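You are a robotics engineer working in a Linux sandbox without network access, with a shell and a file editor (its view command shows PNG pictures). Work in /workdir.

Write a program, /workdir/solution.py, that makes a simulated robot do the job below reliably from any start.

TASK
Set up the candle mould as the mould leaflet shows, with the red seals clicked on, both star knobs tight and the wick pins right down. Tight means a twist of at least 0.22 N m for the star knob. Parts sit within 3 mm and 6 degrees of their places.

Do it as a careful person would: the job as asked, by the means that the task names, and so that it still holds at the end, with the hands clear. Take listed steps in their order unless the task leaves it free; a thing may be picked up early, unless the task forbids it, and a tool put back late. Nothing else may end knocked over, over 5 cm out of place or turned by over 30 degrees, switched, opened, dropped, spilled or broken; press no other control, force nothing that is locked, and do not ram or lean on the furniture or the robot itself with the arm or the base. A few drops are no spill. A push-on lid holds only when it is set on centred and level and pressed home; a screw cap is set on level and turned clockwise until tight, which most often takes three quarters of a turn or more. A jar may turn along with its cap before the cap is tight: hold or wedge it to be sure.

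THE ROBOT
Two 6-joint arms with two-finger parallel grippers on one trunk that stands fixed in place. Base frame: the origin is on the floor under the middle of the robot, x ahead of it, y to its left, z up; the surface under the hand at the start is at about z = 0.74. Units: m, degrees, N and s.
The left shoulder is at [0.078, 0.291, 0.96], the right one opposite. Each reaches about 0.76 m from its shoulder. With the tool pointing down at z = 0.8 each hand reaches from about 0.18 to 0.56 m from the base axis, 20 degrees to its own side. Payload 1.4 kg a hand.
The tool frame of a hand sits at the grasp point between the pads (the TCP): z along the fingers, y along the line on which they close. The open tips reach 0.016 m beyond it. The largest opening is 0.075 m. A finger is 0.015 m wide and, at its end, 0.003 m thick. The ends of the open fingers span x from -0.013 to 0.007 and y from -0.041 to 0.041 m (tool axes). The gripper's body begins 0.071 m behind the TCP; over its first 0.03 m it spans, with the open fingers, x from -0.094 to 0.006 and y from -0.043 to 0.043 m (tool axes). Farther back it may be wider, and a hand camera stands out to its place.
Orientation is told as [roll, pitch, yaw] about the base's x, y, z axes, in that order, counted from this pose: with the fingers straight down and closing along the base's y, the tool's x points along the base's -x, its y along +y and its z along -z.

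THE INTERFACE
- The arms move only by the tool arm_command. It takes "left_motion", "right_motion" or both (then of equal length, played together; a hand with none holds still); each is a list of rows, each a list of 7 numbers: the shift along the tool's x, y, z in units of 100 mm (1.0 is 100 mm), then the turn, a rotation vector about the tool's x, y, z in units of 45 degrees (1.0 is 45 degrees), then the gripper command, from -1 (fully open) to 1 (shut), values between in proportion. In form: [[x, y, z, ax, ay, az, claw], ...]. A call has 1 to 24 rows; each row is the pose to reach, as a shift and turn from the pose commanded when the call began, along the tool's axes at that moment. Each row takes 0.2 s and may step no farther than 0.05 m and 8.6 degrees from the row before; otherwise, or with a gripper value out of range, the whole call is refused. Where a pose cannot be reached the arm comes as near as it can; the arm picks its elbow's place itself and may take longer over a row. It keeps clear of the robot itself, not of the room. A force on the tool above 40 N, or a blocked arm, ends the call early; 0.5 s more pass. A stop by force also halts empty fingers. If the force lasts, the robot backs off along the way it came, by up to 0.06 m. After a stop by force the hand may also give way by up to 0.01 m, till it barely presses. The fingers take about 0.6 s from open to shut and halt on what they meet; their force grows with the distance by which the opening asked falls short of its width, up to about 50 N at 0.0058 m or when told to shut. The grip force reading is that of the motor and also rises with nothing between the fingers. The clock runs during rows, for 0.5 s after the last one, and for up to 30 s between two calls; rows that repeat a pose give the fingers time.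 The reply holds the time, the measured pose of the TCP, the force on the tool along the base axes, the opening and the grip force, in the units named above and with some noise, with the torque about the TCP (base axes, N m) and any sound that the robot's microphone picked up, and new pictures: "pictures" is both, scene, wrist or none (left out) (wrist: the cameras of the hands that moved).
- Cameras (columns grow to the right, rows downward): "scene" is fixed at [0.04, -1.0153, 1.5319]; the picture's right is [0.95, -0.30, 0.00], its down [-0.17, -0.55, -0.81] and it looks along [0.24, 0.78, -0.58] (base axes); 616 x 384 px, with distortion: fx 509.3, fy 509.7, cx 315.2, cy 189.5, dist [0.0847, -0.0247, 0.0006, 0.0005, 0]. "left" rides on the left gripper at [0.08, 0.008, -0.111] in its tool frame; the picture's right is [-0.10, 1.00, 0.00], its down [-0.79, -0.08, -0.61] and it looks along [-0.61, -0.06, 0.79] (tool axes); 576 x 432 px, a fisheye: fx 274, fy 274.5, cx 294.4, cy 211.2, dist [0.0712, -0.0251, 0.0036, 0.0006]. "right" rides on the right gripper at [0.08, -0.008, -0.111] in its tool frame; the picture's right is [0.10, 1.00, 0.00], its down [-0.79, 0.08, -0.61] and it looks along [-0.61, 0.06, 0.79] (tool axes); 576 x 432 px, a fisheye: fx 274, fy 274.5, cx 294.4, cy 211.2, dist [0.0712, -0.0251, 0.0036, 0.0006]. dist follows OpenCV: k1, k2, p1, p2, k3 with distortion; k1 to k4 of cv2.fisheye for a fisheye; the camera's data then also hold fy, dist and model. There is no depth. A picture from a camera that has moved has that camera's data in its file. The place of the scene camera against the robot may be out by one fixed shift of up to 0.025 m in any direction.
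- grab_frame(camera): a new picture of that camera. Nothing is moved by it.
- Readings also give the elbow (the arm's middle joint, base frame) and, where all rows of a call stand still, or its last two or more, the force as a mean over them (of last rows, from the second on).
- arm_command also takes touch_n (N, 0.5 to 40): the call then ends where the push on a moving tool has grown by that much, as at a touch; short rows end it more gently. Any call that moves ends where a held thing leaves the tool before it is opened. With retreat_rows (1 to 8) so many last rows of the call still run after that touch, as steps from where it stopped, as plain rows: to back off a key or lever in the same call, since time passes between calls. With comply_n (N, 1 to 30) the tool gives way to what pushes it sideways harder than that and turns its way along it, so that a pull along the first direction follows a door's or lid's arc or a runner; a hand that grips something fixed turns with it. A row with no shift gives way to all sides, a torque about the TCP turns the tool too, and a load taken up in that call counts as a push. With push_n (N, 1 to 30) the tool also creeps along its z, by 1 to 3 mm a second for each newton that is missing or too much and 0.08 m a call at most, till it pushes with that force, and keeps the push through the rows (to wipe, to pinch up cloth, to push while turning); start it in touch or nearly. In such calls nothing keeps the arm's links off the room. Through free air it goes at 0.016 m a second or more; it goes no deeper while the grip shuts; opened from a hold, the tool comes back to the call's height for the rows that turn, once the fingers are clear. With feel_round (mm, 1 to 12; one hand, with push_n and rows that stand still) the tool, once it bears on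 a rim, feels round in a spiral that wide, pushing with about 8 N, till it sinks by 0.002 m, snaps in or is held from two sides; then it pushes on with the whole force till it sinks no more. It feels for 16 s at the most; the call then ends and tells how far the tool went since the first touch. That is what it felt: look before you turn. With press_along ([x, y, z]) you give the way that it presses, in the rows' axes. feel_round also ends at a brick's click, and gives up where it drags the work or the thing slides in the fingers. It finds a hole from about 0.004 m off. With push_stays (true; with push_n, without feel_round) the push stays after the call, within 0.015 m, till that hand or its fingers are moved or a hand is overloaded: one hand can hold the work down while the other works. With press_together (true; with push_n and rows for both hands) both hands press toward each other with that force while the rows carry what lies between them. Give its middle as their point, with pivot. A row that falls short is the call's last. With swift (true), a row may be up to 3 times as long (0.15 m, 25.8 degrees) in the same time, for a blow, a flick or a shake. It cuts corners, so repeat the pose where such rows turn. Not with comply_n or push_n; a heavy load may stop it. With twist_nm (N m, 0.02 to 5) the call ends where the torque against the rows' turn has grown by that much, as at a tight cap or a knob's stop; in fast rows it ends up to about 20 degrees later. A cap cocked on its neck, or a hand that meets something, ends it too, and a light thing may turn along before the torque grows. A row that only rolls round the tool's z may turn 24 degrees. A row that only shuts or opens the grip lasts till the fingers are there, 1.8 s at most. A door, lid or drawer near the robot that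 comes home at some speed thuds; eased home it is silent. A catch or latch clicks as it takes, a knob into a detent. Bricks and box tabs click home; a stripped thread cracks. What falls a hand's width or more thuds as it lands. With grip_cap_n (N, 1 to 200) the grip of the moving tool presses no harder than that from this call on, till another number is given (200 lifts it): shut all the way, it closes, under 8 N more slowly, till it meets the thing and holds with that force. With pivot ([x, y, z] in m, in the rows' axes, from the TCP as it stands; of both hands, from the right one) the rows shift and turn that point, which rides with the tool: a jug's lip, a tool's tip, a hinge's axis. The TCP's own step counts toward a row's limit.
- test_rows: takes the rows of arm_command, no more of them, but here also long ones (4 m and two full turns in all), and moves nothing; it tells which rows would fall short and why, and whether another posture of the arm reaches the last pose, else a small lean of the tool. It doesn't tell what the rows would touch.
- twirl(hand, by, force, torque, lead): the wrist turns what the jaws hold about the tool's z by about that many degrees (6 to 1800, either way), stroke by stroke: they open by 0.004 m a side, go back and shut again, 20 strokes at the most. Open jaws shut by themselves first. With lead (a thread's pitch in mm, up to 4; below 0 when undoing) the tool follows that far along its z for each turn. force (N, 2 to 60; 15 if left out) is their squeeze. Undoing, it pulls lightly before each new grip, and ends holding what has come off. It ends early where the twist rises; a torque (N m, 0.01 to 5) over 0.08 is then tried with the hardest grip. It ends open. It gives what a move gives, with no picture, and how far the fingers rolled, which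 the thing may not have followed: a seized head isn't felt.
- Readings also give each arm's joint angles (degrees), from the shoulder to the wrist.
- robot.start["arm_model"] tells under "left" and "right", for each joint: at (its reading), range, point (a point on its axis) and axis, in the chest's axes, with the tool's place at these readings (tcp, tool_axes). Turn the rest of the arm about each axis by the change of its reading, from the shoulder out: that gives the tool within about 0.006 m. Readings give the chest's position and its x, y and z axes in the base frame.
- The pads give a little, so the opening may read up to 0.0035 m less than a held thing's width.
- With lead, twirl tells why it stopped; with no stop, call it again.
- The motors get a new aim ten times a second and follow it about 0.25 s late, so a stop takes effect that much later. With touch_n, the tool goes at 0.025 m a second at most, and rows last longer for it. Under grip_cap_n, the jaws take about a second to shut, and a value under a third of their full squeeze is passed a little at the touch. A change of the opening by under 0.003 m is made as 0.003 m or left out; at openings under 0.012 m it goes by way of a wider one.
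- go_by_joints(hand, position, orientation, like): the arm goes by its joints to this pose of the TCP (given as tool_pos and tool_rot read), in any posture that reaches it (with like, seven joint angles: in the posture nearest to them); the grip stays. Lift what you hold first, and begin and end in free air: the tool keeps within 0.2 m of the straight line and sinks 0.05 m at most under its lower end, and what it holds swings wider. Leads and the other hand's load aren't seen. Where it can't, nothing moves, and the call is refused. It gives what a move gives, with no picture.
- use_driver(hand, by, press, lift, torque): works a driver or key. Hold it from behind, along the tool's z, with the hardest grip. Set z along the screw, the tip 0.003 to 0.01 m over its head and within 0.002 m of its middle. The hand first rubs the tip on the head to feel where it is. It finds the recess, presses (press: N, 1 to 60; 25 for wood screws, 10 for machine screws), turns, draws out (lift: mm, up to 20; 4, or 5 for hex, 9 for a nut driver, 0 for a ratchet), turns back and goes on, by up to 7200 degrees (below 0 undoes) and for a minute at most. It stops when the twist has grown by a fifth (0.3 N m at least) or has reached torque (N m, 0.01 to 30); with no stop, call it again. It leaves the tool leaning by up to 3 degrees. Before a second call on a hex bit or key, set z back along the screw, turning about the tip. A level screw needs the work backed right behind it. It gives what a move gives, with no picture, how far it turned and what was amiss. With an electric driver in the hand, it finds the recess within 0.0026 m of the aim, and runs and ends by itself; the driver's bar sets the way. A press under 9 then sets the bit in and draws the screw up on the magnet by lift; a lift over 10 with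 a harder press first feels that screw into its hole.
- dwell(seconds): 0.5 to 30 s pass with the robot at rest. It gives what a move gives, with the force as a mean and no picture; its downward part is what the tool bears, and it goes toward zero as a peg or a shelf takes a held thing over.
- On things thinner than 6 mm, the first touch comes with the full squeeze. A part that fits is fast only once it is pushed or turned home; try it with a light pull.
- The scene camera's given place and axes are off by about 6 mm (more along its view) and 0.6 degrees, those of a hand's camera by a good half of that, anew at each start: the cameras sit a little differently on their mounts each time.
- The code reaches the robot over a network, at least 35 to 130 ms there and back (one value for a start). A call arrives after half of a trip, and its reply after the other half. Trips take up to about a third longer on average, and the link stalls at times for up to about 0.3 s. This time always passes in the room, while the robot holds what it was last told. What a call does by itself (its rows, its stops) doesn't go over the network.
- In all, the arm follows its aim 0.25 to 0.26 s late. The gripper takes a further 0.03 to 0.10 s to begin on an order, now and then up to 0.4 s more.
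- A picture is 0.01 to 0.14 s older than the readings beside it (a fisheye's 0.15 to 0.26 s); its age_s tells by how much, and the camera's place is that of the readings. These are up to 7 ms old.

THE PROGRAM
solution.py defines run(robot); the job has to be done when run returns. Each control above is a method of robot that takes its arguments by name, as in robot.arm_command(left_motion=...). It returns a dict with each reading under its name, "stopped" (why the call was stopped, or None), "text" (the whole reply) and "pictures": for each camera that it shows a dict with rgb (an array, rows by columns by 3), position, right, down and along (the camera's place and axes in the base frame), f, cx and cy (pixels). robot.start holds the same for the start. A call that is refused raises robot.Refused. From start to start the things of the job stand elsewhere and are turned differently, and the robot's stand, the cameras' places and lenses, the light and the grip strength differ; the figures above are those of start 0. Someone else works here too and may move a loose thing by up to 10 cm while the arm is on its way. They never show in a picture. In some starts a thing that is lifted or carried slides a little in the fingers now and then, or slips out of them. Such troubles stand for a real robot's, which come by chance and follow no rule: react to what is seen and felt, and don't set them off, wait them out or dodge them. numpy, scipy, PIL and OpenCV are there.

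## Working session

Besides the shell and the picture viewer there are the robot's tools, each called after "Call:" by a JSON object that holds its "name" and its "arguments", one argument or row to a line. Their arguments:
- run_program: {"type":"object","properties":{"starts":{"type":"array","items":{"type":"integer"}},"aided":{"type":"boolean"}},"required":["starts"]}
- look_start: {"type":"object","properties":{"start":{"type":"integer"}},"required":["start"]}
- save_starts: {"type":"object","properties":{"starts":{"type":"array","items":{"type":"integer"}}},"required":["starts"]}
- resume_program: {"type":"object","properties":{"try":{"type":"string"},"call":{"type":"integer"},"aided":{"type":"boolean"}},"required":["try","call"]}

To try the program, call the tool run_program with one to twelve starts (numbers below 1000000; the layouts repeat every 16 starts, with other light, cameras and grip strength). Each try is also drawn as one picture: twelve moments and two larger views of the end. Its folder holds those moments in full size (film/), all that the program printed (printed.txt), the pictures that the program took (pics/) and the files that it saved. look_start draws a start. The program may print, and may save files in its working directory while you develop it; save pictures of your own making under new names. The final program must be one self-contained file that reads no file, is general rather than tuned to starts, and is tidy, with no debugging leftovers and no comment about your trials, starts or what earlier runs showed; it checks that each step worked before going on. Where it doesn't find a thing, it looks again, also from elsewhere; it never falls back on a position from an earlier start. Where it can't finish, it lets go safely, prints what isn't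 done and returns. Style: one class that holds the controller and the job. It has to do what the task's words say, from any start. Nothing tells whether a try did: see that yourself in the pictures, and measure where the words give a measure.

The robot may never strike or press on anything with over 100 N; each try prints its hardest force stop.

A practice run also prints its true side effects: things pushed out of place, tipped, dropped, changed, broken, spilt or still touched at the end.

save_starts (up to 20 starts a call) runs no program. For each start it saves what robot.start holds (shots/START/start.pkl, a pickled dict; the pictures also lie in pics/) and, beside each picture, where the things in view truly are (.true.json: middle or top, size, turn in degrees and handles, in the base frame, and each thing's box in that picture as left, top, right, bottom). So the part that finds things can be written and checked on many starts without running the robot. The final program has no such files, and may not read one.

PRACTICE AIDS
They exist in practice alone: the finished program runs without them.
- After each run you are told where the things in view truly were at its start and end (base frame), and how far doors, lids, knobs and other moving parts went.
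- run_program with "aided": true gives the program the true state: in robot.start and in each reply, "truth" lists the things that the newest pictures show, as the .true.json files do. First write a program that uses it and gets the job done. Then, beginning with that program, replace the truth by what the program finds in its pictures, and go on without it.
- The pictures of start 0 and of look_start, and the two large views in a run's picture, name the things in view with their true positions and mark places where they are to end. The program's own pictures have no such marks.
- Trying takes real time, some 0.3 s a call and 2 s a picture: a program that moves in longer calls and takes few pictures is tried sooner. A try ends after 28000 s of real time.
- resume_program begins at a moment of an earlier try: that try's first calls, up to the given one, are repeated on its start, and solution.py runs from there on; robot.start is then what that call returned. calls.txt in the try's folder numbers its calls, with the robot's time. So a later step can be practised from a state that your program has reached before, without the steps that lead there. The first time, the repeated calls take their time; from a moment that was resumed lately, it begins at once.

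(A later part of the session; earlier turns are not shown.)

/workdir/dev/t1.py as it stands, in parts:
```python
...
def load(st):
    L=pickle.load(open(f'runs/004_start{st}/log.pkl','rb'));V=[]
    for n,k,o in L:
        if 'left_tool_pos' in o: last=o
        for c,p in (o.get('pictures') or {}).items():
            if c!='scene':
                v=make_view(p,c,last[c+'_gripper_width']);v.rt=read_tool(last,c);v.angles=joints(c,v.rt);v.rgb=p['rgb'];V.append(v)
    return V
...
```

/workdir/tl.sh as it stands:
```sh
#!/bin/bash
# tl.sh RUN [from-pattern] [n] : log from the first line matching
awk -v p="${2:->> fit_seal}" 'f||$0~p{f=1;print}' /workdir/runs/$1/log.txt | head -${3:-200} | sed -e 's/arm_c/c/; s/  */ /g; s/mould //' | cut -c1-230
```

Call:
{"name": "run_program", "arguments": {
  "starts": [18,31,17,19,20,22],
  "aided": true
}}

```text
start 18: the program ran to its end; ended at 1030 s after 532 calls; force stops 2, the hardest at 40 N; side effects: none; picture: runs/023_start18/film.png
truly, at the start (base frame, m): mould tube middle [0.506, 0.086, 0.78], turned -56.0 degrees; wick pin middle [0.478, -0.271, 0.811], turned -108.0 degrees; mould tube middle [0.549, -0.036, 0.78], turned 71.0 degrees; wick pin middle [0.462, -0.315, 0.811], turned -108.0 degrees; pouring plate middle [0.231, 0.041, 0.747], turned -79.0 degrees; wick bar middle [0.209, -0.28, 0.746], turned 92.0 degrees; mould seal middle [0.476, 0.196, 0.75], turned -110.0 degrees; star knob middle [0.494, -0.108, 0.75], turned 10.0 degrees; mould seal middle [0.365, 0.117, 0.75], turned -167.0 degrees; star knob middle [0.364, -0.36, 0.75], turned 14.0 degrees; mould base middle [0.385, -0.075, 0.806], turned -90.0 degrees; pin block middle [0.47, -0.293, 0.762], turned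 -108.0 degrees; brass link middle [0.463, 0.463, 0.76], turned -90.0 degrees; mould leaflet middle [0.721, -0.081, 0.873], turned -91.0 degrees; scrap tray middle [0.37, -0.51, 0.752], turned -90.0 degrees; brass link middle [0.463, 0.507, 0.76], turned -90.0 degrees
truly, at the end (base frame, m): mould tube middle [0.384, -0.045, 0.794], turned -75.0 degrees; mould tube middle [0.384, -0.105, 0.794], turned 103.0 degrees; wick pin middle [0.384, -0.045, 0.825], turned -59.0 degrees; pouring plate middle [0.383, -0.074, 0.842], turned -90.0 degrees; wick bar middle [0.384, -0.075, 0.866], turned 90.0 degrees; mould seal middle [0.384, -0.045, 0.764], turned -157.0 degrees; star knob middle [0.384, 0.018, 0.85], turned -119.0 degrees; star knob middle [0.385, -0.168, 0.85], turned 49.0 degrees; wing nut middle [0.41, -0.626, 0.885], turned -90.0 degrees; scrap tray middle [0.37, -0.51, 0.752], turned -90.0 degrees; brass link middle [0.463, 0.463, 0.76], turned -90.0 degrees; brass link middle [0.463, 0.507, 0.76], turned -90.0 degrees; reed cap middle [0.41, -0.755, 0.863], turned -90.0 degrees; pin block middle [0.47, -0.292, 0.762], turned -108.0 degrees; rusty reed middle [0.41, -0.755, 0.815], turned -90.0 degrees; brass link middle [0.535, 0.463, 0.76], turned -90.0 degrees
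the right arm was stopped: stopped in row 2 (right hand): the force on the tool passed its limit at 40 N (the readings are from after the stop); the commanded pose is now the measured one; looking again
The candle mould is set up.

start 31: the program ran to its end; ended at 886 s after 403 calls; force stops 0; side effects: none; picture: runs/023_start31/film.png
truly, at the start (base frame, m): mould tube middle [0.484, 0.117, 0.78], turned 32.0 degrees; wick pin middle [0.49, -0.246, 0.811], turned -101.0 degrees; mould tube middle [0.269, -0.208, 0.78], turned 81.0 degrees; wick pin middle [0.48, -0.292, 0.811], turned -101.0 degrees; pouring plate middle [0.278, -0.014, 0.747], turned -94.0 degrees; wick bar middle [0.199, 0.066, 0.746], turned 100.0 degrees; mould seal middle [0.294, 0.152, 0.75], turned -61.0 degrees; star knob middle [0.326, -0.304, 0.75], turned -64.0 degrees; mould seal middle [0.367, 0.099, 0.75], turned -79.0 degrees; star knob middle [0.533, -0.416, 0.75], turned 38.0 degrees; mould base middle [0.385, -0.125, 0.806], turned -90.0 degrees; pin block middle [0.485, -0.269, 0.762], turned -101.0 degrees; brass link middle [0.463, 0.413, 0.76], turned -90.0 degrees; mould leaflet middle [0.669, -0.12, 0.873], turned -83.0 degrees; brass link middle [0.463, 0.457, 0.76], turned -90.0 degrees; brass link middle [0.535, 0.413, 0.76], turned -90.0 degrees
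truly, at the end (base frame, m): mould tube middle [0.484, 0.117, 0.78], turned 32.0 degrees; wick pin middle [0.49, -0.246, 0.811], turned -101.0 degrees; mould tube middle [0.269, -0.208, 0.78], turned 81.0 degrees; wick pin middle [0.48, -0.292, 0.811], turned -101.0 degrees; pouring plate middle [0.278, -0.014, 0.747], turned -94.0 degrees; wick bar middle [0.199, 0.066, 0.746], turned 100.0 degrees; mould seal middle [0.386, -0.097, 0.764], turned -20.0 degrees; star knob middle [0.326, -0.304, 0.75], turned -64.0 degrees; mould seal middle [0.385, -0.155, 0.764], turned -170.0 degrees; star knob middle [0.533, -0.416, 0.75], turned 38.0 degrees; wing nut middle [0.41, -0.676, 0.885], turned -90.0 degrees; scrap tray middle [0.37, -0.56, 0.752], turned -90.0 degrees; brass link middle [0.463, 0.457, 0.76], turned -90.0 degrees; brass link middle [0.463, 0.413, 0.76], turned -90.0 degrees; pin block middle [0.485, -0.269, 0.762], turned -101.0 degrees; reed cap middle [0.41, -0.805, 0.863], turned -90.0 degrees
the left arm was stopped: stopped in row 9 (left hand): the held thing left the tool; the commanded pose is now the measured one; looking again
the seal does not sit right; looking again
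the seal does not sit right; looking again
the seal does not sit right; looking again
the seal does not sit right; looking again
the seal does not sit right; looking again
the seal does not sit right; looking again
Stopped, because the seal does not sit right. Not done: 1 x seal to fit, 2 x tube to fit, 1 x pouring plate to fit, 2 x star knob to fit, 1 x wick bar to fit, 2 x wick pin to fit, 2 x star knob to tighten.

start 17: the program ran to its end; ended at 551 s after 273 calls; force stops 0; side effects: none; picture: runs/023_start17/film.png
truly, at the start (base frame, m): mould tube middle [0.508, 0.141, 0.78], turned -80.0 degrees; wick pin middle [0.536, -0.234, 0.811], turned -98.0 degrees; mould tube middle [0.597, 0.113, 0.78], turned 69.0 degrees; wick pin middle [0.527, -0.28, 0.811], turned -98.0 degrees; pouring plate middle [0.318, -0.189, 0.747], turned -102.0 degrees; wick bar middle [0.603, -0.272, 0.746], turned -85.0 degrees; mould seal middle [0.319, 0.172, 0.75], turned 55.0 degrees; star knob middle [0.42, -0.274, 0.75], turned -122.0 degrees; mould seal middle [0.517, 0.065, 0.75], turned 89.0 degrees; star knob middle [0.357, -0.351, 0.75], turned -121.0 degrees; wing nut middle [0.46, -0.626, 0.885], turned -90.0 degrees; scrap tray middle [0.42, -0.51, 0.752], turned -90.0 degrees; mould base middle [0.435, -0.075, 0.806], turned -90.0 degrees; reed cap middle [0.46, -0.755, 0.863], turned -90.0 degrees; pin block middle [0.531, -0.257, 0.762], turned -98.0 degrees; rusty reed middle [0.46, -0.755, 0.815], turned -90.0 degrees
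truly, at the end (base frame, m): mould tube middle [0.526, -0.085, 0.765], turned -90.0 degrees; wick pin middle [0.536, -0.234, 0.811], turned -98.0 degrees; mould tube middle [0.597, 0.113, 0.78], turned 69.0 degrees; wick pin middle [0.527, -0.28, 0.811], turned -98.0 degrees; pouring plate middle [0.318, -0.189, 0.747], turned -102.0 degrees; wick bar middle [0.603, -0.272, 0.746], turned -85.0 degrees; mould seal middle [0.435, -0.105, 0.764], turned 58.0 degrees; star knob middle [0.42, -0.274, 0.75], turned -122.0 degrees; mould seal middle [0.435, -0.045, 0.764], turned 5.0 degrees; star knob middle [0.357, -0.351, 0.75], turned -121.0 degrees; wing nut middle [0.46, -0.626, 0.885], turned -90.0 degrees; scrap tray middle [0.42, -0.51, 0.752], turned -90.0 degrees; brass link middle [0.513, 0.463, 0.76], turned -90.0 degrees; brass link middle [0.513, 0.507, 0.76], turned -90.0 degrees; reed cap middle [0.46, -0.755, 0.863], turned -90.0 degrees; rusty reed middle [0.46, -0.755, 0.815], turned -90.0 degrees
the seal is not where it was; looking again
the tube is not where it was; looking again
Stopped, because a tube is not to be found. Not done: 2 x tube to fit, 1 x pouring plate to fit, 2 x star knob to fit, 1 x wick bar to fit, 2 x wick pin to fit, 2 x star knob to tighten.

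start 19: the program ran to its end; ended at 1140 s after 576 calls; force stops 0; side effects: none; picture: runs/023_start19/film.png
truly, at the start (base frame, m): mould tube middle [0.438, 0.16, 0.78], turned 17.0 degrees; wick pin middle [0.488, -0.239, 0.811], turned -89.0 degrees; mould tube middle [0.529, -0.045, 0.78], turned 10.0 degrees; wick pin middle [0.487, -0.286, 0.811], turned -89.0 degrees; pouring plate middle [0.253, 0.071, 0.747], turned 116.0 degrees; wick bar middle [0.263, -0.37, 0.746], turned -141.0 degrees; mould seal middle [0.445, 0.044, 0.75], turned 82.0 degrees; star knob middle [0.41, -0.317, 0.75], turned -94.0 degrees; mould seal middle [0.373, 0.053, 0.75], turned -85.0 degrees; star knob middle [0.556, -0.415, 0.75], turned -11.0 degrees; mould base middle [0.385, -0.125, 0.806], turned -90.0 degrees; pin block middle [0.488, -0.262, 0.762], turned -89.0 degrees; brass link middle [0.463, 0.413, 0.76], turned -90.0 degrees; mould leaflet middle [0.678, -0.138, 0.873], turned -88.0 degrees; brass link middle [0.463, 0.457, 0.76], turned -90.0 degrees; brass link middle [0.535, 0.413, 0.76], turned -90.0 degrees
truly, at the end (base frame, m): mould tube middle [0.385, -0.095, 0.794], turned -111.0 degrees; wick pin middle [0.385, -0.095, 0.825], turned -60.0 degrees; mould tube middle [0.385, -0.155, 0.794], turned 60.0 degrees; wick pin middle [0.384, -0.155, 0.825], turned -60.0 degrees; pouring plate middle [0.385, -0.126, 0.842], turned 90.0 degrees; wick bar middle [0.384, -0.125, 0.866], turned -90.0 degrees; star knob middle [0.385, -0.218, 0.85], turned 5.0 degrees; star knob middle [0.385, -0.032, 0.85], turned 19.0 degrees; wing nut middle [0.41, -0.676, 0.885], turned -90.0 degrees; scrap tray middle [0.37, -0.56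, 0.752], turned -90.0 degrees; brass link middle [0.463, 0.457, 0.76], turned -90.0 degrees; brass link middle [0.463, 0.413, 0.76], turned -90.0 degrees; brass link middle [0.535, 0.457, 0.76], turned -90.0 degrees; brass link middle [0.535, 0.413, 0.76], turned -90.0 degrees; link block middle [0.535, 0.435, 0.751], turned -90.0 degrees; reed cap middle [0.41, -0.805, 0.863], turned -90.0 degrees
the seal does not sit right; looking again
the right arm was stopped: stopped in row 4 (right hand): the held thing left the tool; the commanded pose is now the measured one; looking again
The candle mould is set up.

start 20: the program ran to its end; ended at 1031 s after 560 calls; force stops 0; side effects: none; picture: runs/023_start20/film.png
truly, at the start (base frame, m): mould tube middle [0.561, -0.182, 0.78], turned -97.0 degrees; wick pin middle [0.559, -0.444, 0.811], turned -87.0 degrees; mould tube middle [0.306, -0.283, 0.78], turned -37.0 degrees; wick pin middle [0.56, -0.491, 0.811], turned -87.0 degrees; pouring plate middle [0.302, -0.091, 0.747], turned -90.0 degrees; wick bar middle [0.319, -0.452, 0.746], turned 84.0 degrees; mould seal middle [0.418, 0.042, 0.75], turned 39.0 degrees; star knob middle [0.548, -0.348, 0.75], turned -112.0 degrees; mould seal middle [0.532, -0.07, 0.75], turned 79.0 degrees; star knob middle [0.373, -0.453, 0.75], turned -95.0 degrees; mould base middle [0.435, -0.225, 0.806], turned -90.0 degrees; brass link middle [0.513, 0.313, 0.76], turned -90.0 degrees; pin block middle [0.56, -0.467, 0.762], turned -87.0 degrees; brass link middle [0.513, 0.357, 0.76], turned -90.0 degrees
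truly, at the end (base frame, m): mould tube middle [0.436, -0.195, 0.794], turned 70.0 degrees; wick pin middle [0.436, -0.254, 0.825], turned -60.0 degrees; mould tube middle [0.436, -0.255, 0.794], turned 8.0 degrees; wick pin middle [0.436, -0.195, 0.828], turned -46.0 degrees; pouring plate middle [0.435, -0.226, 0.842], turned -90.0 degrees; wick bar middle [0.436, -0.224, 0.866], turned -90.0 degrees; mould seal middle [0.436, -0.195, 0.764], turned -110.0 degrees; star knob middle [0.436, -0.132, 0.85], turned -104.0 degrees; mould seal middle [0.435, -0.255, 0.764], turned 0.0 degrees; star knob middle [0.435, -0.318, 0.85], turned -101.0 degrees; scrap tray middle [0.42, -0.66, 0.752], turned -90.0 degrees; brass link middle [0.513, 0.357, 0.76], turned -90.0 degrees; wing nut middle [0.46, -0.776, 0.885], turned -90.0 degrees; brass link middle [0.513, 0.313, 0.76], turned -90.0 degrees; mould base middle [0.435, -0.225, 0.806], turned -90.0 degrees; pin block middle [0.562, -0.468, 0.762], turned -87.0 degrees
The candle mould is set up.

start 22: the program ran to its end; ended at 1107 s after 576 calls; force stops 0; side effects: none; picture: runs/023_start22/film.png
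truly, at the start (base frame, m): mould tube middle [0.521, 0.03, 0.78], turned -89.0 degrees; wick pin middle [0.579, -0.158, 0.811], turned -90.0 degrees; mould tube middle [0.594, 0.116, 0.78], turned -38.0 degrees; wick pin middle [0.577, -0.205, 0.811], turned -90.0 degrees; pouring plate middle [0.267, 0.143, 0.747], turned 93.0 degrees; wick bar middle [0.399, -0.393, 0.746], turned -12.0 degrees; mould seal middle [0.48, 0.219, 0.75], turned -70.0 degrees; star knob middle [0.446, -0.237, 0.75], turned -106.0 degrees; mould seal middle [0.389, 0.124, 0.75], turned 86.0 degrees; star knob middle [0.334, -0.186, 0.75], turned -127.0 degrees; scrap tray middle [0.42, -0.51, 0.752], turned -90.0 degrees; wing nut middle [0.46, -0.626, 0.885], turned -90.0 degrees; brass link middle [0.513, 0.463, 0.76], turned -90.0 degrees; mould base middle [0.435, -0.075, 0.806], turned -90.0 degrees; brass link middle [0.513, 0.507, 0.76], turned -90.0 degrees; reed cap middle [0.46, -0.755, 0.863], turned -90.0 degrees
truly, at the end (base frame, m): mould tube middle [0.438, -0.044, 0.794], turned -98.0 degrees; wick pin middle [0.439, -0.045, 0.825], turned -72.0 degrees; mould tube middle [0.437, -0.104, 0.794], turned -78.0 degrees; wick pin middle [0.437, -0.104, 0.825], turned -78.0 degrees; pouring plate middle [0.438, -0.074, 0.842], turned 88.0 degrees; wick bar middle [0.438, -0.074, 0.866], turned 89.0 degrees; mould seal middle [0.438, -0.044, 0.764], turned 135.0 degrees; star knob middle [0.44, 0.019, 0.85], turned 46.0 degrees; star knob middle [0.435, -0.167, 0.85], turned 120.0 degrees; wing nut middle [0.46, -0.626, 0.885], turned -90.0 degrees; scrap tray middle [0.42, -0.51, 0.752], turned -90.0 degrees; brass link middle [0.513, 0.463, 0.76], turned -90.0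 degrees; brass link middle [0.513, 0.507, 0.76], turned -90.0 degrees; reed cap middle [0.46, -0.755, 0.863], turned -90.0 degrees; rusty reed middle [0.46, -0.755, 0.815], turned -90.0 degrees
The candle mould is set up.
```

```bash
cd /workdir; ./tl.sh 023_start17 ">> install tube" 48 | cut -c1-190; grep -n "!!" runs/023_start17/log.txt
```

```text
>> install tube
>> plan tube
 SNAP 117
 plan left cost 9 tilt 0 from [73 217] to [0 30]
>> take
#118 251s l c24 [64.7 195.1 171.8] [50 -0 -1] F [-3 1 -1] [-0.01 0.00 -0.02] w59.8 0N 
#119 252s l c3 [71.3 215.1 171.9] [60 0 0] F [-3 -0 -2] [0.01 -0.01 -0.02] w59.8 0N 
#120 254s l c2 [72.8 214.3 173.7] [60 -0 -0] F [-4 1 -1] [0.03 0.02 -0.05] w67.7 0N 
#121 254s l c1P [72.8 214.3 173.7] [60 -0 -0] F [-3 1 -1] [-0.02 -0.03 0.01] w67.7 0N 
 fit tube v[121] s0.05/193 b0.1 [73.0 215.1 -0.1][0.0 0.0 60.2] d [0.5 -2.2 -0.1] [0.0 0.0 -0.0]
!! take the tube is not where it was
>> recover left tube
#122 255s l c2 [72.8 214.3 173.7] [60 -0 -0] F [-4 1 0] [0.00 0.01 0.03] w67.7 0N 
>> seek tube
#123 256s l c2 [71.3 214.5 171.0] [60 0 0] F [1 -0 0] [0.01 -0.02 0.02] w74.6 0N 
#124 261s l c21 [46.9 243.8 208.9] [-74 -3 5] F [4 -1 1] [0.03 0.05 0.03] w74.6 0N 
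#125 262s l c1P [46.9 243.8 208.9] [-74 -3 5] F [3 -1 0] [-0.01 0.00 -0.01] w74.6 0N 
#126 265s l c10 [33.4 231.2 208.4] [-20 -6 0] F [-2 1 -0] [-0.03 -0.01 -0.02] w74.6 0N 
#127 265s l c1P [33.4 231.3 208.4] [-20 -6 0] F [-1 0 0] [-0.01 0.01 -0.03] w74.6 0N 
#128 268s l c10 [35.7 214.0 206.0] [36 -3 -5] F [3 0 1] [0.05 -0.02 -0.05] w74.6 0N 
#129 269s l c1P [35.7 214.1 206.0] [36 -3 -5] F [4 -1 0] [0.02 -0.01 0.00] w74.6 0N 
>> review
 fit tube v[125, 129, 127] s0.70/497 b0.3 [162.5 190.3 0.4][0.1 0.1 -92.5] d [2.4 1.1 0.4] [0.1 -0.1 -0.2]
 fit tube v[129, 125, 127] s0.07/579 b-0.0 [75.4 216.0 -0.1][0.0 -0.0 60.2] d [2.8 -1.3 -0.1] [0.0 -0.0 0.0]
 fit tube v[125, 129, 127] s0.69/406 b0.3 [161.7 190.3 1.2][0.1 0.1 -90.0] d [-0.3 0.3 1.2] [0.1 0.1 0.0]
 fit tube v[129, 127, 125] s0.10/154 b0.1 [-265.0 173.4 1.0][0.0 -0.0 -90.0] d [-3.0 -0.6 1.0] [0.0 -0.0 -0.0]
 fit tube v[129, 127, 125] s0.28/188 b0.1 [-30.5 -88.8 0.9][0.1 -0.0 -90.0] d [-4.5 -2.8 0.9] [0.0 -0.1 -0.0]
 fit tube v[129, 127, 125] s0.02/166 b-0.0 [-282.2 141.0 -0.0][-0.0 0.0 -90.0] d [-0.2 1.0 -0.0] [-0.0 0.0 -0.0]
 fit tube v[129, 127, 125] s0.18/290 b-0.1 [-0.8 31.9 13.4][0.0 -0.1 -0.0] d [-0.8 1.9 -0.2] [0.0 -0.1 -0.0]
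 fit tube v[129, 127, 125] s0.13/223 b-0.2 [-0.6 -30.0 13.6][-0.0 0.1 0.0] d [-0.6 0.0 -0.0] [-0.0 0.1 0.0]
#130 270s l c2 [35.7 214.1 206.0] [36 -3 -5] F [2 -1 1] [0.03 0.01 -0.02] w74.6 0N 
#131 274s l c17 [85.2 210.7 206.1] [-76 -6 7] F [3 -1 1] [0.01 0.04 0.00] w74.6 0N 
#132 275s l c1P [84.6 210.9 205.4] [-76 -5 7] F [2 -1 0] [0.00 0.00 -0.01] w74.6 0N 
#133 276s l c1P [84.6 210.9 205.4] [-76 -5 7] F [3 -1 0] [-0.02 0.01 0.00] w74.6 0N 
#134 279s l c10 [59.7 203.7 200.5] [-22 -12 0] F [2 -1 1] [0.02 -0.01 -0.01] w74.6 0N 
#135 279s l c1P [59.7 203.7 200.5] [-22 -12 0] F [2 -1 -0] [-0.04 0.01 0.00] w74.6 0N 
#136 282s l c10 [74.9 181.5 208.3] [34 -6 -8] F [-1 -0 0] [0.02 -0.02 -0.03] w74.6 0N 
#137 283s l c1P [74.9 181.5 208.2] [34 -6 -8] F [-0 0 -0] [0.03 -0.03 0.02] w74.6 0N 
>> review
 fit tube v[133, 135, 137] s0.73/579 b0.3 [161.9 189.8 1.6][-0.0 0.1 -92.5] d [-0.7 -0.5 1.6] [0.1 0.1 -0.0]
 fit tube v[133, 135, 137] s0.15/41 b0.1 [161.9 190.0 0.0][0.0 -0.0 -90.0] d [-0.1 2.0 0.0] [0.0 -0.0 -0.0]
 fit tube v[137, 135, 133] s0.11/152 b-0.0 [-258.4 71.2 -0.0][-0.0 -0.0 -90.0] d [-0.4 1.2 -0.0] [-0.0 -0.0 0.0]
 fit tube v[137, 135, 133] s0.23/172 b-0.4 [-14.3 -87.0 0.4][0.0 -0.1 -90.0] d [-0.3 -1.0 0.4] [-0.0 -0.1 0.0]
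 fit tube v[137, 135, 133] s0.12/342 b0.0 [36.7 61.9 1.8][-0.0 0.0 -90.0] d [-1.3 -0.1 1.8] [-0.0 0.0 -0.0]
 fit tube v[137, 135, 133] s0.14/194 b0.4 [1.4 28.8 13.0][0.0 0.1 0.3] d [1.4 -1.2 -0.6] [0.0 0.1 0.3]
 fit tube v[137, 135, 133] s0.16/193 b0.5 [0.3 -29.7 12.8][0.0 0.0 -0.0] d [0.3 0.3 -0.8] [0.0 0.0 -0.0]
#138 284s l c2 [74.9 181.6 208.1] [34 -6 -8] F [-1 1 1] [0.03 0.00 0.01] w74.6 0N 
#139 288s l c17 [-3.3 199.3 209.4] [-82 -0 -0] F [1 -2 0] [0.06 0.01 0.03] w74.6 0N 
211:!! take the seal is not where it was
317:!! take the tube is not where it was
632:!! seek a tube is not to be found
633:!! recover a tube is not to be found
634:!! install a tube is not to be found
```

View /workdir/runs/023_start17/film.png

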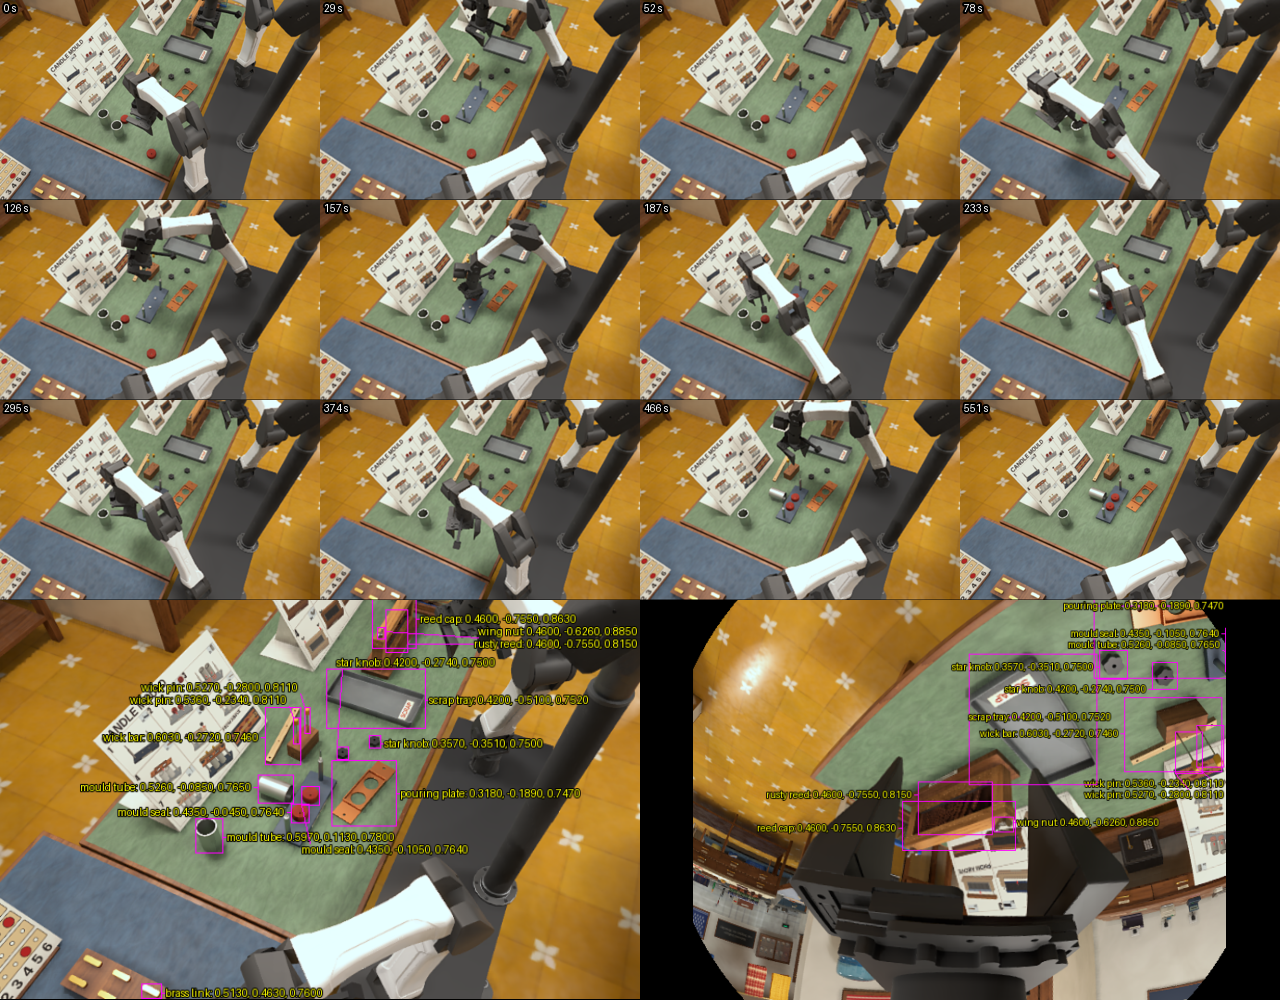

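```bash
cd /workdir && cat > dev/tr.py <<'EOF'
# tr.py RUN name [from to]: changes in the true poses of things with that name
import sys,pickle,numpy as np
L=pickle.load(open(f'/workdir/runs/{sys.argv[1]}/log.pkl','rb'));seen=[];a,b=(map(int,sys.argv[3:5]) if len(sys.argv)>3 else (0,9999))
B=next(np.array([*t['centre'][:2],.74]) for n,k,o in L for t in o.get('truth') or [] if t['name']=='mould base') if any(t['name']=='mould base' for n,k,o in L for t in o.get('truth') or []) else np.zeros(3)
for i,(n,k,o) in enumerate(L):
    for t in o.get('truth') or []:
        if sys.argv[2] in t['name']:
            key=np.r_[(np.array(t['centre'])-B)*1e3,t['tilt']]
            if all(abs(key-s).max()>(0.5 if 'base' in t['name'] else 1.5) for s in seen):
                seen.append(key)
                if a<=i<=b: print(i,f"{o['clock']:.0f}s",t['name'],key.round().astype(int),t['yaw'])
EOF
python3 dev/tr.py 023_start17 tube; python3 dev/tr.py 023_start17 seal 70 100; sed -n '/^#7[5-9] /,/^#104 /p' runs/023_start17/log.txt | grep -v "true\|SNAP" | sed -e 's/arm_c/c/; s/  */ /g' | cut -c1-170
```

```text
0 0s mould tube [ 73 216  40   0] -80.0
0 0s mould tube [162 188  40   0] 69.0
101 220s mould tube [ 70 218  55   0] -80.0
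103 226s mould tube [ 54  21 201   4] -157.0
104 229s mould tube [ 44 -11  72   3] -170.0
105 229s mould tube [106 -10  29  85] -113.0
106 231s mould tube [ 91 -10  25  90] -90.0
70 163s mould seal [  0 -30  24   0] 58.0
82 189s mould seal [ 30 175  10   0] 94.0
#75 167s r c1P [-3.2 -35.0 55.9] [60 -13 0] F [1 1 -2] [0.00 -0.02 0.00] w59.9 0N 
 fit mould base v[75] s0.78/277 b0.6 [0.0 0.2 0.8][0.1 -0.2 0.0] d [0.0 0.2 0.8] [0.1 -0.2 0.0]
 fit seal v[75] s0.94/89 b-0.2 [0.0 -30.8 14.3][-0.3 -2.5 60.0] d [0.0 -0.8 0.7] [1.0 -2.2 -0.0]
>> plan seal
 plan left cost 31 tilt 10 from [83 140] to [0 30]
>> take
#76 177s r c24 [-207.0 -393.7 285.2] [-36 -18 -1] F [0 0 -1] [-0.01 -0.06 0.02] w59.9 0N 
#77 178s r c3 [-241.4 -401.0 288.2] [-46 -19 -1] F [0 -2 1] [0.02 -0.02 -0.04] w59.9 0N 
#78 184s l c24 [84.1 171.3 186.4] [-40 -13 1] F [-4 2 -0] [-0.04 -0.02 0.04] w75.0 0N 
#79 185s l c2 [78.5 143.1 170.5] [-44 -13 1] F [3 -1 0] [0.00 0.00 0.03] w75.0 0N 
#80 186s l c2 [77.7 142.2 171.0] [-44 -13 1] F [4 -1 1] [0.02 -0.02 0.02] w60.0 0N 
#81 187s l c1P [77.7 142.2 171.0] [-44 -13 1] F [3 -1 2] [0.01 0.02 0.01] w60.0 0N 
 fit seal v[81] s0.97/89 b-0.1 [83.9 139.0 0.4][-0.0 0.0 -44.5] d [1.3 -1.3 0.4] [-0.0 0.0 0.0]
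#82 189s l c8 [81.6 142.6 50.2] [-44 -10 0] F [0 -1 0] [0.02 0.05 -0.03] w60.0 0N 
#83 190s l c1P [81.6 142.6 50.2] [-44 -10 0] F [-0 -0 1] [0.03 0.01 0.00] w60.0 0N 
 fit seal v[83] s0.01/88 b0.0 [84.2 138.8 0.0][0.0 0.0 -44.5] d [0.3 -0.2 0.0] [0.0 0.0 -0.0]
!! take the seal is not where it was
>> recover left seal
#84 191s l c2 [81.6 142.7 50.1] [-44 -10 0] F [0 -0 0] [0.02 0.01 0.03] w60.0 0N 
>> seek seal
#85 192s l c2 [81.3 142.4 49.7] [-44 -10 0] F [0 -0 0] [0.01 -0.01 0.01] w75.0 0N 
#86 195s l c11 [53.1 174.6 203.6] [-82 -5 7] F [-2 2 -1] [0.00 -0.01 0.00] w75.0 0N 
#87 196s l c1P [53.2 174.5 204.0] [-82 -5 7] F [-0 0 -1] [-0.05 -0.01 0.00] w75.0 0N 
#88 198s l c10 [36.9 163.5 204.2] [-28 -9 0] F [2 -1 1] [0.01 -0.02 -0.01] w75.0 0N 
#89 199s l c1P [36.9 163.5 204.3] [-28 -9 0] F [0 -0 -1] [0.00 0.04 -0.03] w75.0 0N 
#90 202s l c10 [37.6 145.7 205.3] [28 -5 -7] F [4 -2 1] [-0.01 0.06 -0.04] w75.0 0N 
#91 202s l c1P [37.6 145.7 205.2] [28 -5 -7] F [3 -2 0] [0.01 -0.01 0.00] w75.0 0N 
>> review
 fit seal v[87, 91, 89] s0.02/267 b0.1 [80.6 140.4 -0.1][-0.0 -0.0 -44.5] d [-3.3 1.4 -0.1] [-0.0 -0.0 0.0]
 fit tube v[87, 89, 91] s0.72/540 b0.3 [160.1 189.2 4.4][0.1 -0.0 -92.3] d [-4.6 0.9 4.4] [0.0 -0.1 -0.0]
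 fit tube v[87, 89, 91] s0.69/556 b0.3 [72.5 217.3 2.0][0.1 0.1 -89.8] d [-1.5 1.2 2.0] [0.1 0.0 0.4]
 fit seal v[89, 87, 91] s0.92/267 b0.1 [28.9 176.2 3.8][-0.0 0.0 -90.1] d [-1.1 0.2 3.8] [0.0 0.0 -0.1]
 fit seal v[91, 89, 87] s0.59/74 b-0.6 [3.1 -41.0 2.1][-0.0 -0.0 -90.0] d [1.1 -3.0 2.1] [-0.0 0.0 0.0]
 fit seal v[91, 89, 87] s0.08/172 b0.3 [-3.2 26.1 13.2][0.0 -0.0 0.0] d [-3.2 -3.9 -0.4] [0.0 -0.0 0.0]
>> plan seal
 plan left cost 52 tilt 10 from [29 176] to [0 30]
>> take
#92 208s l c5 [25.2 173.8 170.1] [45 -10 -0] F [1 -1 -0] [0.03 0.05 -0.03] w75.0 0N 
#93 210s l c2 [25.3 173.0 170.3] [45 -10 -0] F [-1 0 -1] [-0.03 0.03 -0.01] w60.0 0N 
#94 210s l c1P [25.2 173.0 170.4] [45 -10 -0] F [-0 0 -0] [0.02 -0.01 -0.02] w60.0 0N 
 fit seal v[94] s1.00/89 b-0.1 [29.1 175.6 0.4][0.0 0.0 44.9] d [0.2 -0.6 0.4] [0.0 0.0 -0.0]
#95 213s l c8 [27.0 171.8 50.3] [45 -10 -0] F [-1 0 2] [-0.02 0.06 -0.02] w60.0 0N 
#96 213s l c1P [27.0 171.8 50.3] [45 -10 -0] F [-0 0 1] [0.01 0.03 -0.01] w60.0 0N 
 fit seal v[96] s0.99/89 b-0.4 [28.0 174.9 0.5][0.0 -0.1 44.9] d [-1.1 -0.7 0.5] [0.0 -0.1 0.0]
#97 214s l c1 [23.6 172.3 46.3] [45 -10 0] F [4 -1 -2] [0.01 0.02 0.02] w60.0 0N 
#98 216s l c5 {'touch_n': 12} [24.9 171.2 26.0] [45 -10 -0] F [1 -0 0] [-0.03 0.05 0.01] w60.0 0N 
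#99 217s l c3 [24.0 171.3 21.7] [45 -10 -0] F [1 2 -0] [0.00 0.00 -0.01] w60.0 0N 
#100 219s l c2 {'grip_cap_n': 60} [25.2 171.3 21.7] [45 -10 0] F [-3 2 1] [-0.08 -0.01 -0.02] w41.6 56N 
#101 220s l c4 [23.2 172.0 38.0] [45 -10 1] load[25.8 175.6 16.4][0.4 0.4 44.9] F [0 -0 -3] [-0.05 0.02 -0.03] w41.6 56N 
#102 221s l c1P [23.2 171.9 38.0] [45 -10 1] load[25.8 175.5 16.4][0.4 0.4 44.9] F [1 1 -2] [-0.03 0.03 -0.01] w41.6 56N 
 fit seal v[102] s0.79/75 b-0.2 [26.8 176.0 16.6][1.8 -3.0 44.9] d [1.0 0.4 0.2] [2.5 -2.6 -0.0]
>> bring left
#103 226s l c24 [-0.6 54.2 178.7] [-32 -14 -0] load[5.2 50.5 157.7][-2.4 -7.0 -32.0] F [4 -3 -1] [0.08 0.07 -0.01] w41.6 56N 
#104 229s l c8 [-2.3 34.5 57.0] [-45 -7 0] load[0.8 31.8 35.3][0.3 -0.0 -44.5] F [-4 3 -2] [0.05 0.05 0.00] w41.6 56N 
```

```bash
cd /workdir && for r in 023_start31 023_start19; do echo == $r; grep -v "true\|SNAP" runs/$r/log.txt | grep -B7 -A22 "held thing left the tool" | head -34 | sed -e 's/arm_c/c/; s/  */ /g' | cut -c1-200; done; python3 dev/tr.py 023_start31 seal 60 130;  python3 dev/tr.py 023_start31 base
```

```text
== 023_start31
#77 181s l c5 {'touch_n': 12} [-94.5 280.8 26.0] [-57 -10 0] F [-0 -1 1] [0.01 0.00 0.00] w59.8 0N 
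#78 182s l c3 [-94.4 280.3 20.8] [-57 -10 -0] F [-1 -1 1] [0.03 0.01 0.00] w59.8 0N 
#79 184s l c2 {'grip_cap_n': 60} [-94.3 279.8 20.4] [-57 -10 -0] F [1 0 0] [0.00 -0.02 -0.03] w36.0 47N 
#80 185s l c4 [-94.0 279.6 39.2] [-57 -10 -0] load[-91.0 275.8 18.8][-0.0 -0.0 -56.6] F [-0 0 -2] [-0.01 -0.02 0.00] w36.0 47N 
#81 186s l c1P [-93.9 279.6 39.2] [-57 -10 -0] load[-90.9 275.8 18.8][-0.0 -0.0 -56.6] F [-0 -1 -1] [-0.05 -0.01 0.01] w36.0 47N 
 fit seal v[81] s0.53/60 b0.2 [-90.6 275.1 18.3][0.5 0.7 -56.6] d [0.3 -0.7 -0.5] [0.7 0.4 -0.0]
>> bring left
#82 188s l c20 [-49.4 212.1 195.9] [-54 -12 0] load[-45.3 207.4 175.1][0.0 -1.2 -53.8] F [-2 1 -1] [-0.05 -0.01 -0.06] w0.0 40N stopped in row 9 (left hand): the held thing left the tool; the commande
!! bring the left arm was stopped: stopped in row 9 (left hand): the held thing left the tool; the commanded pose is now the measured one
>> recover left seal
#83 190s l c2 [-49.4 211.7 196.0] [-54 -12 0] F [0 -1 0] [0.03 -0.03 0.02] w59.8 0N 
>> seek seal
#84 191s l c2 [-49.4 211.8 195.9] [-54 -12 0] F [0 -1 1] [0.04 0.01 -0.02] w74.5 0N 
#85 193s l c8 [-44.4 227.1 209.8] [-93 -0 -0] F [-1 2 -0] [0.04 -0.03 -0.01] w74.5 0N 
#86 194s l c1P [-44.3 227.0 209.9] [-93 -0 -0] F [-1 1 -1] [-0.02 -0.02 0.01] w74.5 0N 
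#87 197s l c10 [-60.6 219.8 210.5] [-39 -0 0] F [-2 1 -1] [0.00 0.03 -0.03] w74.5 0N 
#88 197s l c1P [-60.6 219.8 210.5] [-39 -0 0] F [-2 1 -0] [-0.04 0.00 -0.03] w74.5 0N 
#89 200s l c10 [-65.6 202.4 209.8] [16 0 1] F [-1 1 -1] [0.00 0.01 -0.02] w74.5 0N 
#90 201s l c1P [-65.6 202.4 209.9] [16 0 0] F [-1 -0 -1] [-0.04 0.00 0.00] w74.5 0N 
>> review
 fit seal v[86, 88, 90] s0.08/267 b-0.5 [-47.7 206.4 175.1][1.7 -2.8 -53.7] d [-2.4 -1.0 0.0] [0.7 -2.1 0.1]
 fit pouring plate v[90, 88, 86] s0.81/1069 b0.0 [-106.5 112.1 0.6][0.3 0.2 -3.6] d [0.3 0.8 0.6] [0.3 0.2 -0.0]
 fit seal v[86, 88, 90] s0.70/267 b-0.0 [-36.7 233.3 5.1][-0.0 -0.0 -90.0] d [1.3 -0.7 5.1] [-0.0 -0.0 -0.0]
 fit seal v[90, 88, 86] s0.62/61 b-0.3 [7.6 -39.3 0.9][-0.0 0.0 -90.0] d [1.6 -1.3 0.9] [-0.0 0.0 0.0]
 fit seal v[90, 88, 86] s0.03/189 b0.1 [-0.0 31.2 13.2][-0.0 0.0 -0.0] d [-0.0 1.2 -0.4] [-0.0 0.0 -0.0]
>> plan seal
 plan left cost 17 tilt 10 from [-37 233] to [0 30]
>> take
#91 206s l c7 [-41.3 233.3 170.1] [-15 -10 -0] F [-1 0 -0] [-0.04 0.03 -0.01] w74.5 0N 
#92 207s l c2 [-40.9 233.2 170.5] [-15 -10 -0] F [1 -1 0] [0.00 0.04 0.00] w59.8 0N 
#93 208s l c1P [-40.9 233.2 170.5] [-15 -10 -0] F [2 -1 1] [-0.02 0.04 -0.02] w59.8 0N 
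== 023_start19
#215 420s r c4 {'touch_n': 12} [-128.5 190.0 24.4] [116 -25 -0] F [-0 -1 1] [-0.02 0.00 -0.03] w74.9 0N 
#216 421s r c3 [-129.1 190.0 19.2] [116 -25 -0] F [0 -0 0] [-0.02 -0.01 -0.02] w74.9 0N 
#217 422s r c2 {'grip_cap_n': 60} [-129.0 190.7 19.3] [116 -25 -0] F [1 0 3] [-0.04 -0.08 0.04] w57.8 53N 
#218 424s r c6 [-129.8 188.7 45.1] [116 -25 0] load[-132.6 194.1 25.8][-0.3 0.3 26.2] F [0 1 -3] [0.00 0.01 -0.03] w57.8 53N 
#219 425s r c1P [-129.8 188.7 45.1] [116 -25 0] load[-132.6 194.1 25.8][-0.3 0.3 26.2] F [1 1 -3] [-0.01 0.00 -0.01] w57.8 53N 
 fit pouring plate v[219] s0.77/303 b0.0 [-133.2 194.7 26.2][-0.3 0.6 26.3] d [-0.6 0.6 0.5] [-0.1 0.3 0.0]
>> bring right
#220 426s r c18 [-129.2 190.3 138.7] [116 -25 0] load[-132.6 196.5 119.9][0.2 0.4 26.3] F [1 1 -0] [-0.05 -0.03 -0.01] w0.0 40N stopped in row 4 (right hand): the held thing left the tool; the command
!! bring the right arm was stopped: stopped in row 4 (right hand): the held thing left the tool; the commanded pose is now the measured one
>> recover right pouring plate
#221 428s r c2 [-129.5 190.4 138.3] [116 -25 0] F [0 -0 -0] [0.02 -0.02 0.04] w74.6 0N 
>> seek pouring plate
#222 433s r c24 [-61.5 -258.1 263.2] [-5 -16 4] F [1 0 -0] [0.02 -0.05 -0.01] w74.6 0N 
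#223 436s r c10 [-177.9 -338.4 279.3] [-53 -14 4] F [0 -1 1] [0.00 -0.02 0.04] w74.6 0N 
#224 437s l c2 [-178.2 579.3 282.6] [47 -9 -0] F [0 1 0] [0.01 -0.01 -0.03] w74.6 0N 
#225 442s l c24 [-69.6 335.8 234.9] [-65 -2 1] F [1 0 1] [-0.01 0.02 0.01] w74.6 0N 
#226 445s l c10 [-129.1 216.3 211.7] [-108 -0 -0] F [0 1 0] [0.01 0.02 -0.02] w74.6 0N 
#227 446s l c1P [-129.1 216.3 211.7] [-108 -0 -0] F [1 0 -0] [-0.04 0.01 0.04] w74.6 0N 
#228 448s l c10 [-144.3 211.9 209.7] [-54 0 -0] F [-1 1 1] [-0.01 -0.01 0.00] w74.6 0N 
#229 449s l c1P [-144.3 212.0 209.7] [-54 0 -0] F [-0 0 1] [-0.03 0.00 -0.01] w74.6 0N 
#230 452s l c10 [-153.5 195.7 209.3] [1 0 -0] F [1 -1 1] [0.02 -0.01 -0.03] w74.6 0N 
#231 452s l c1P [-153.5 195.8 209.3] [1 0 0] F [1 -1 -0] [0.00 0.00 0.02] w74.6 0N 
>> review
 fit pouring plate v[229, 231, 227] s0.12/1042 b0.1 [-133.7 192.4 120.2][0.6 0.9 25.1] d [-1.1 -4.1 0.3] [0.3 0.5 -1.2]
 fit pouring plate v[231, 229, 227] s0.73/1160 b0.0 [-134.3 197.5 3.2][-0.1 0.0 26.2] d [-0.3 1.5 3.2] [-0.1 -0.0 -0.8]
 fit pouring plate v[229, 227, 231] s0.26/1021 b0.3 [-168.4 266.6 3.9][-0.4 -0.1 25.8] d [1.6 0.6 3.9] [-0.3 -0.2 -1.2]
 fit pouring plate v[227, 231, 229] s0.20/168 b0.6 [118.4 -159.4 -2.2][0.2 0.0 9.7] d [-3.6 0.6 -2.2] [0.2 0.0 -5.3]
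 fit pouring plate v[229, 227, 231] s0.18/873 b0.4 [-192.7 315.9 2.9][-0.1 0.0 26.1] d [1.3 1.9 2.9] [-0.1 0.0 -0.9]
 fit pouring plate v[227, 231, 229] s0.28/445 b-0.2 [-0.9 3.2 92.3][-0.1 -0.1 0.5] d [-0.9 3.2 -2.2] [-0.1 -0.1 0.5]
>> plan pouring plate
 plan right cost 51 tilt 25 from [-134 197] to [0 0]
62 150s mould seal [  0 -30  25   1] -170.0
80 185s mould seal [-92 276  29   0] -60.0
82 188s mould seal [-33 225  17 156] 107.0
99 216s mould seal [-36 233  10 179] 80.0
100 218s mould seal [-36 234  28 179] 80.0
102 223s mould seal [  0  32  45 179] 50.0
104 224s mould seal [  0  33  43 179] 50.0
105 226s mould seal [  1  32  34 179] 50.0
107 228s mould seal [  1  30  33 179] 50.0
110 231s mould seal [ -2  32  30 180] 50.0
112 233s mould seal [  1  28  36 179] 50.0
114 235s mould seal [ -2  31  32 180] 50.0
116 238s mould seal [  0  30  25 179] 50.0
0 0s mould base [ 0  0 66  0] -90.0
```

```bash
cd /workdir && f(){ grep -v "true\|SNAP" | sed -e 's/arm_c/c/; s/  */ /g; s/mould //; s/stopped in row/STOP/; s/(right hand): the force on the tool//; s/(left hand): the force on the tool//' | cut -c1-185; }; echo == 18; grep -v "true\|SNAP" runs/023_start18/log.txt | grep -B9 -A3 "passed its limit" | f | head -42; echo == 20; tac runs/023_start20/log.txt | grep -m1 -B40 ">> fit_part" -A14 | tac | f; python3 dev/tr.py 023_start22 base;  python3 dev/tr.py 023_start20 "wick pin" 530 560
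```

```text
== 18
#131 263s l c24 [-83.9 506.1 286.4] [30 -13 -1] F [1 0 0] [-0.02 0.02 -0.01] w68.2 0N 
#132 265s l c6 [-186.4 536.8 281.6] [51 -14 -1] F [0 0 1] [-0.02 0.03 -0.01] w68.2 0N 
#133 270s r c24 [162.1 9.0 182.6] [20 -21 1] F [-1 -1 -0] [0.03 -0.02 0.02] w59.5 0N 
#134 271s r c2 [160.2 38.4 171.4] [23 -21 1] F [-4 -2 -2] [0.03 -0.04 0.05] w59.5 0N 
#135 272s r c2 [156.9 36.6 168.1] [23 -21 1] F [4 2 1] [0.00 0.02 0.02] w67.5 0N 
#136 273s r c1P [156.9 36.5 168.1] [23 -21 1] F [4 2 1] [-0.01 0.03 -0.01] w67.5 0N 
 fit tube v[136] s0.85/193 b0.1 [169.2 40.9 0.1][-0.1 -0.1 23.0] d [5.7 0.2 0.1] [-0.0 -0.1 0.0]
#137 275s r c4 [165.8 41.8 113.5] [23 -17 0] F [-3 -2 -1] [0.01 0.02 0.01] w67.5 0N 
#138 276s r c1P [164.3 40.8 111.3] [23 -16 0] F [-2 -2 2] [0.05 -0.05 0.01] w67.5 0N 
#139 277s r c1P [148.2 32.0 90.2] [23 -11 -0] F [1 1 -1] [-0.01 0.04 -0.01] w67.5 0N STOP 1  passed its limit at 40 N (the readings are from after the stop); the commanded pose is now t
#140 277s r c1P [150.5 33.4 92.5] [23 -12 -0] F [3 2 1] [0.01 0.05 0.01] w67.5 0N stops so far: 1, the hardest at 40 N
#141 278s r c1P [150.5 33.4 92.6] [23 -12 -0] F [2 2 1] [-0.02 0.03 -0.02] w67.5 0N stops so far: 1, the hardest at 40 N
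 fit tube v[141] s0.63/193 b0.1 [175.6 45.3 1.9][-0.0 -0.0 23.0] d [6.4 4.4 1.9] [-0.0 -0.0 -0.0]
#142 280s r c2 [145.9 29.0 80.9] [23 -10 -0] F [-0 1 -2] [-0.01 0.01 -0.01] w67.5 0N STOP 2  passed its limit at 40 N (the readings are from after the stop); the commanded pose is now t
!! take the right arm was stopped: STOP 2  passed its limit at 40 N (the readings are from after the stop); the commanded pose is now the measured one
>> recover right tube
#143 281s r c2 [147.8 30.4 85.3] [23 -11 -0] F [4 1 -0] [-0.04 0.01 0.02] w67.5 0N stops so far: 2, the hardest at 40 N
>> seek tube
== 20
 fit wick bar v[549] s0.80/208 b-0.1 [1.3 0.2 119.1][-0.0 -0.1 0.0] d [1.3 0.2 -0.6] [-0.0 -0.1 0.0]
 fit wick pin v[549] s0.97/91 b0.7 [1.0 30.7 135.7][0.6 -0.8 14.9] d [3.6 0.5 -0.7] [0.2 -1.2 0.0]
#550 1008s r c1 [-7.1 27.6 268.6] [15 -19 1] load[-0.4 29.9 135.8][0.0 0.2 15.2] F [-0 -1 1] [0.00 0.00 0.00] w12.6 57N 
#551 1009s r c1P [-7.1 27.6 268.6] [15 -19 1] load[-0.4 29.9 135.8][0.0 0.2 15.2] F [1 0 1] [-0.02 0.06 -0.01] w12.6 58N 
 fit wick bar v[551] s0.77/207 b-0.1 [1.2 0.6 119.3][-0.1 -0.1 0.1] d [1.2 0.6 -0.4] [-0.1 -0.1 0.1]
 fit wick pin v[551] s0.94/91 b0.7 [1.2 30.3 135.8][0.3 -0.6 15.1] d [2.8 0.3 -0.6] [0.1 -0.9 0.0]
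 lined [-0.3 29.5 135.8][0.0 0.1 15.1]
#552 1015s r c24 {'touch_n': 5} [-7.0 28.4 198.8] [15 -20 1] load[0.5 30.9 66.2][0.1 -0.3 15.2] F [1 -0 -1] [0.02 0.03 -0.02] w12.6 57N 
#553 1019s r c16 {'touch_n': 5} [-6.8 28.5 155.3] [15 -20 1] load[1.0 31.0 22.7][0.1 -0.4 15.2] F [1 0 2] [0.03 0.02 -0.02] w12.6 57N STOP 16  changed by as much as was asked; the comma
>> fit_part right
#554 1020s r c6 {'push_n': 12, 'press_along': [0.34, -0.01, 0.94]} [-4.9 28.5 153.6] [15 -20 1] load[4.2 31.3 21.1][0.1 -0.9 15.1] F [-1 -1 10] [-0.05 0.12 -0.02] w12.6 57N 
>> release right
#555 1021s r c1 [-4.5 28.1 154.0] [15 -20 1] load[4.4 30.9 21.5][0.1 -0.9 15.1] F [-3 -1 6] [-0.05 0.00 0.00] w12.6 57N 
#556 1023s r c2 [-4.2 27.8 154.3] [15 -20 1] F [-0 0 1] [-0.03 0.03 0.01] w31.6 0N 
#557 1024s r c3 [-4.3 27.2 177.5] [15 -19 0] F [1 -1 -0] [0.02 -0.02 0.00] w31.6 0N 
>> check right wick pin
#558 1025s r c1P [-4.2 27.2 177.5] [15 -19 0] F [0 0 -1] [0.03 -0.01 -0.03] w31.6 0N 
 fit wick bar v[558] s0.69/208 b-0.1 [1.9 -0.1 120.0][0.2 -0.0 -0.2] d [1.9 -0.1 0.3] [0.2 -0.0 -0.2]
 fit wick pin v[558] s0.95/45 b0.2 [0.1 30.5 20.0][0.2 0.7 15.0] d [0.1 0.5 0.2] [0.1 0.7 0.0]
#559 1026s r c2 [-5.3 28.4 177.6] [15 -20 -0] F [3 1 -0] [0.00 0.00 0.02] w43.5 0N 
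#560 1031s r c20 [-233.0 -240.7 276.0] [-49 -14 1] F [1 -1 -0] [-0.02 -0.03 0.03] w43.5 0N 
cpu 66.305084417
0 0s mould base [ 0  0 66  0] -90.0
72 169s mould base [ 0  0 67  0] -90.0
410 897s mould base [ 1  0 66  0] -90.0
412 899s mould base [ 2  1 66  0] -91.0
530 987s wick pin [ 128 -266  127    2] -89.0
532 991s wick pin [ -3  29 210   1] -47.0
534 993s wick pin [  1  30 210   1] -47.0
536 995s wick pin [  1  30 203   1] -47.0
538 998s wick pin [  1  30 197   1] -47.0
540 1000s wick pin [  2  30 212   2] -47.0
544 1003s wick pin [  0  30 212   1] -47.0
546 1005s wick pin [ -1  30 200   1] -47.0
552 1015s wick pin [  1  31 132   1] -46.0
553 1019s wick pin [ 1 31 89  2] -46.0
554 1020s wick pin [ 2 31 88  0] -46.0
```

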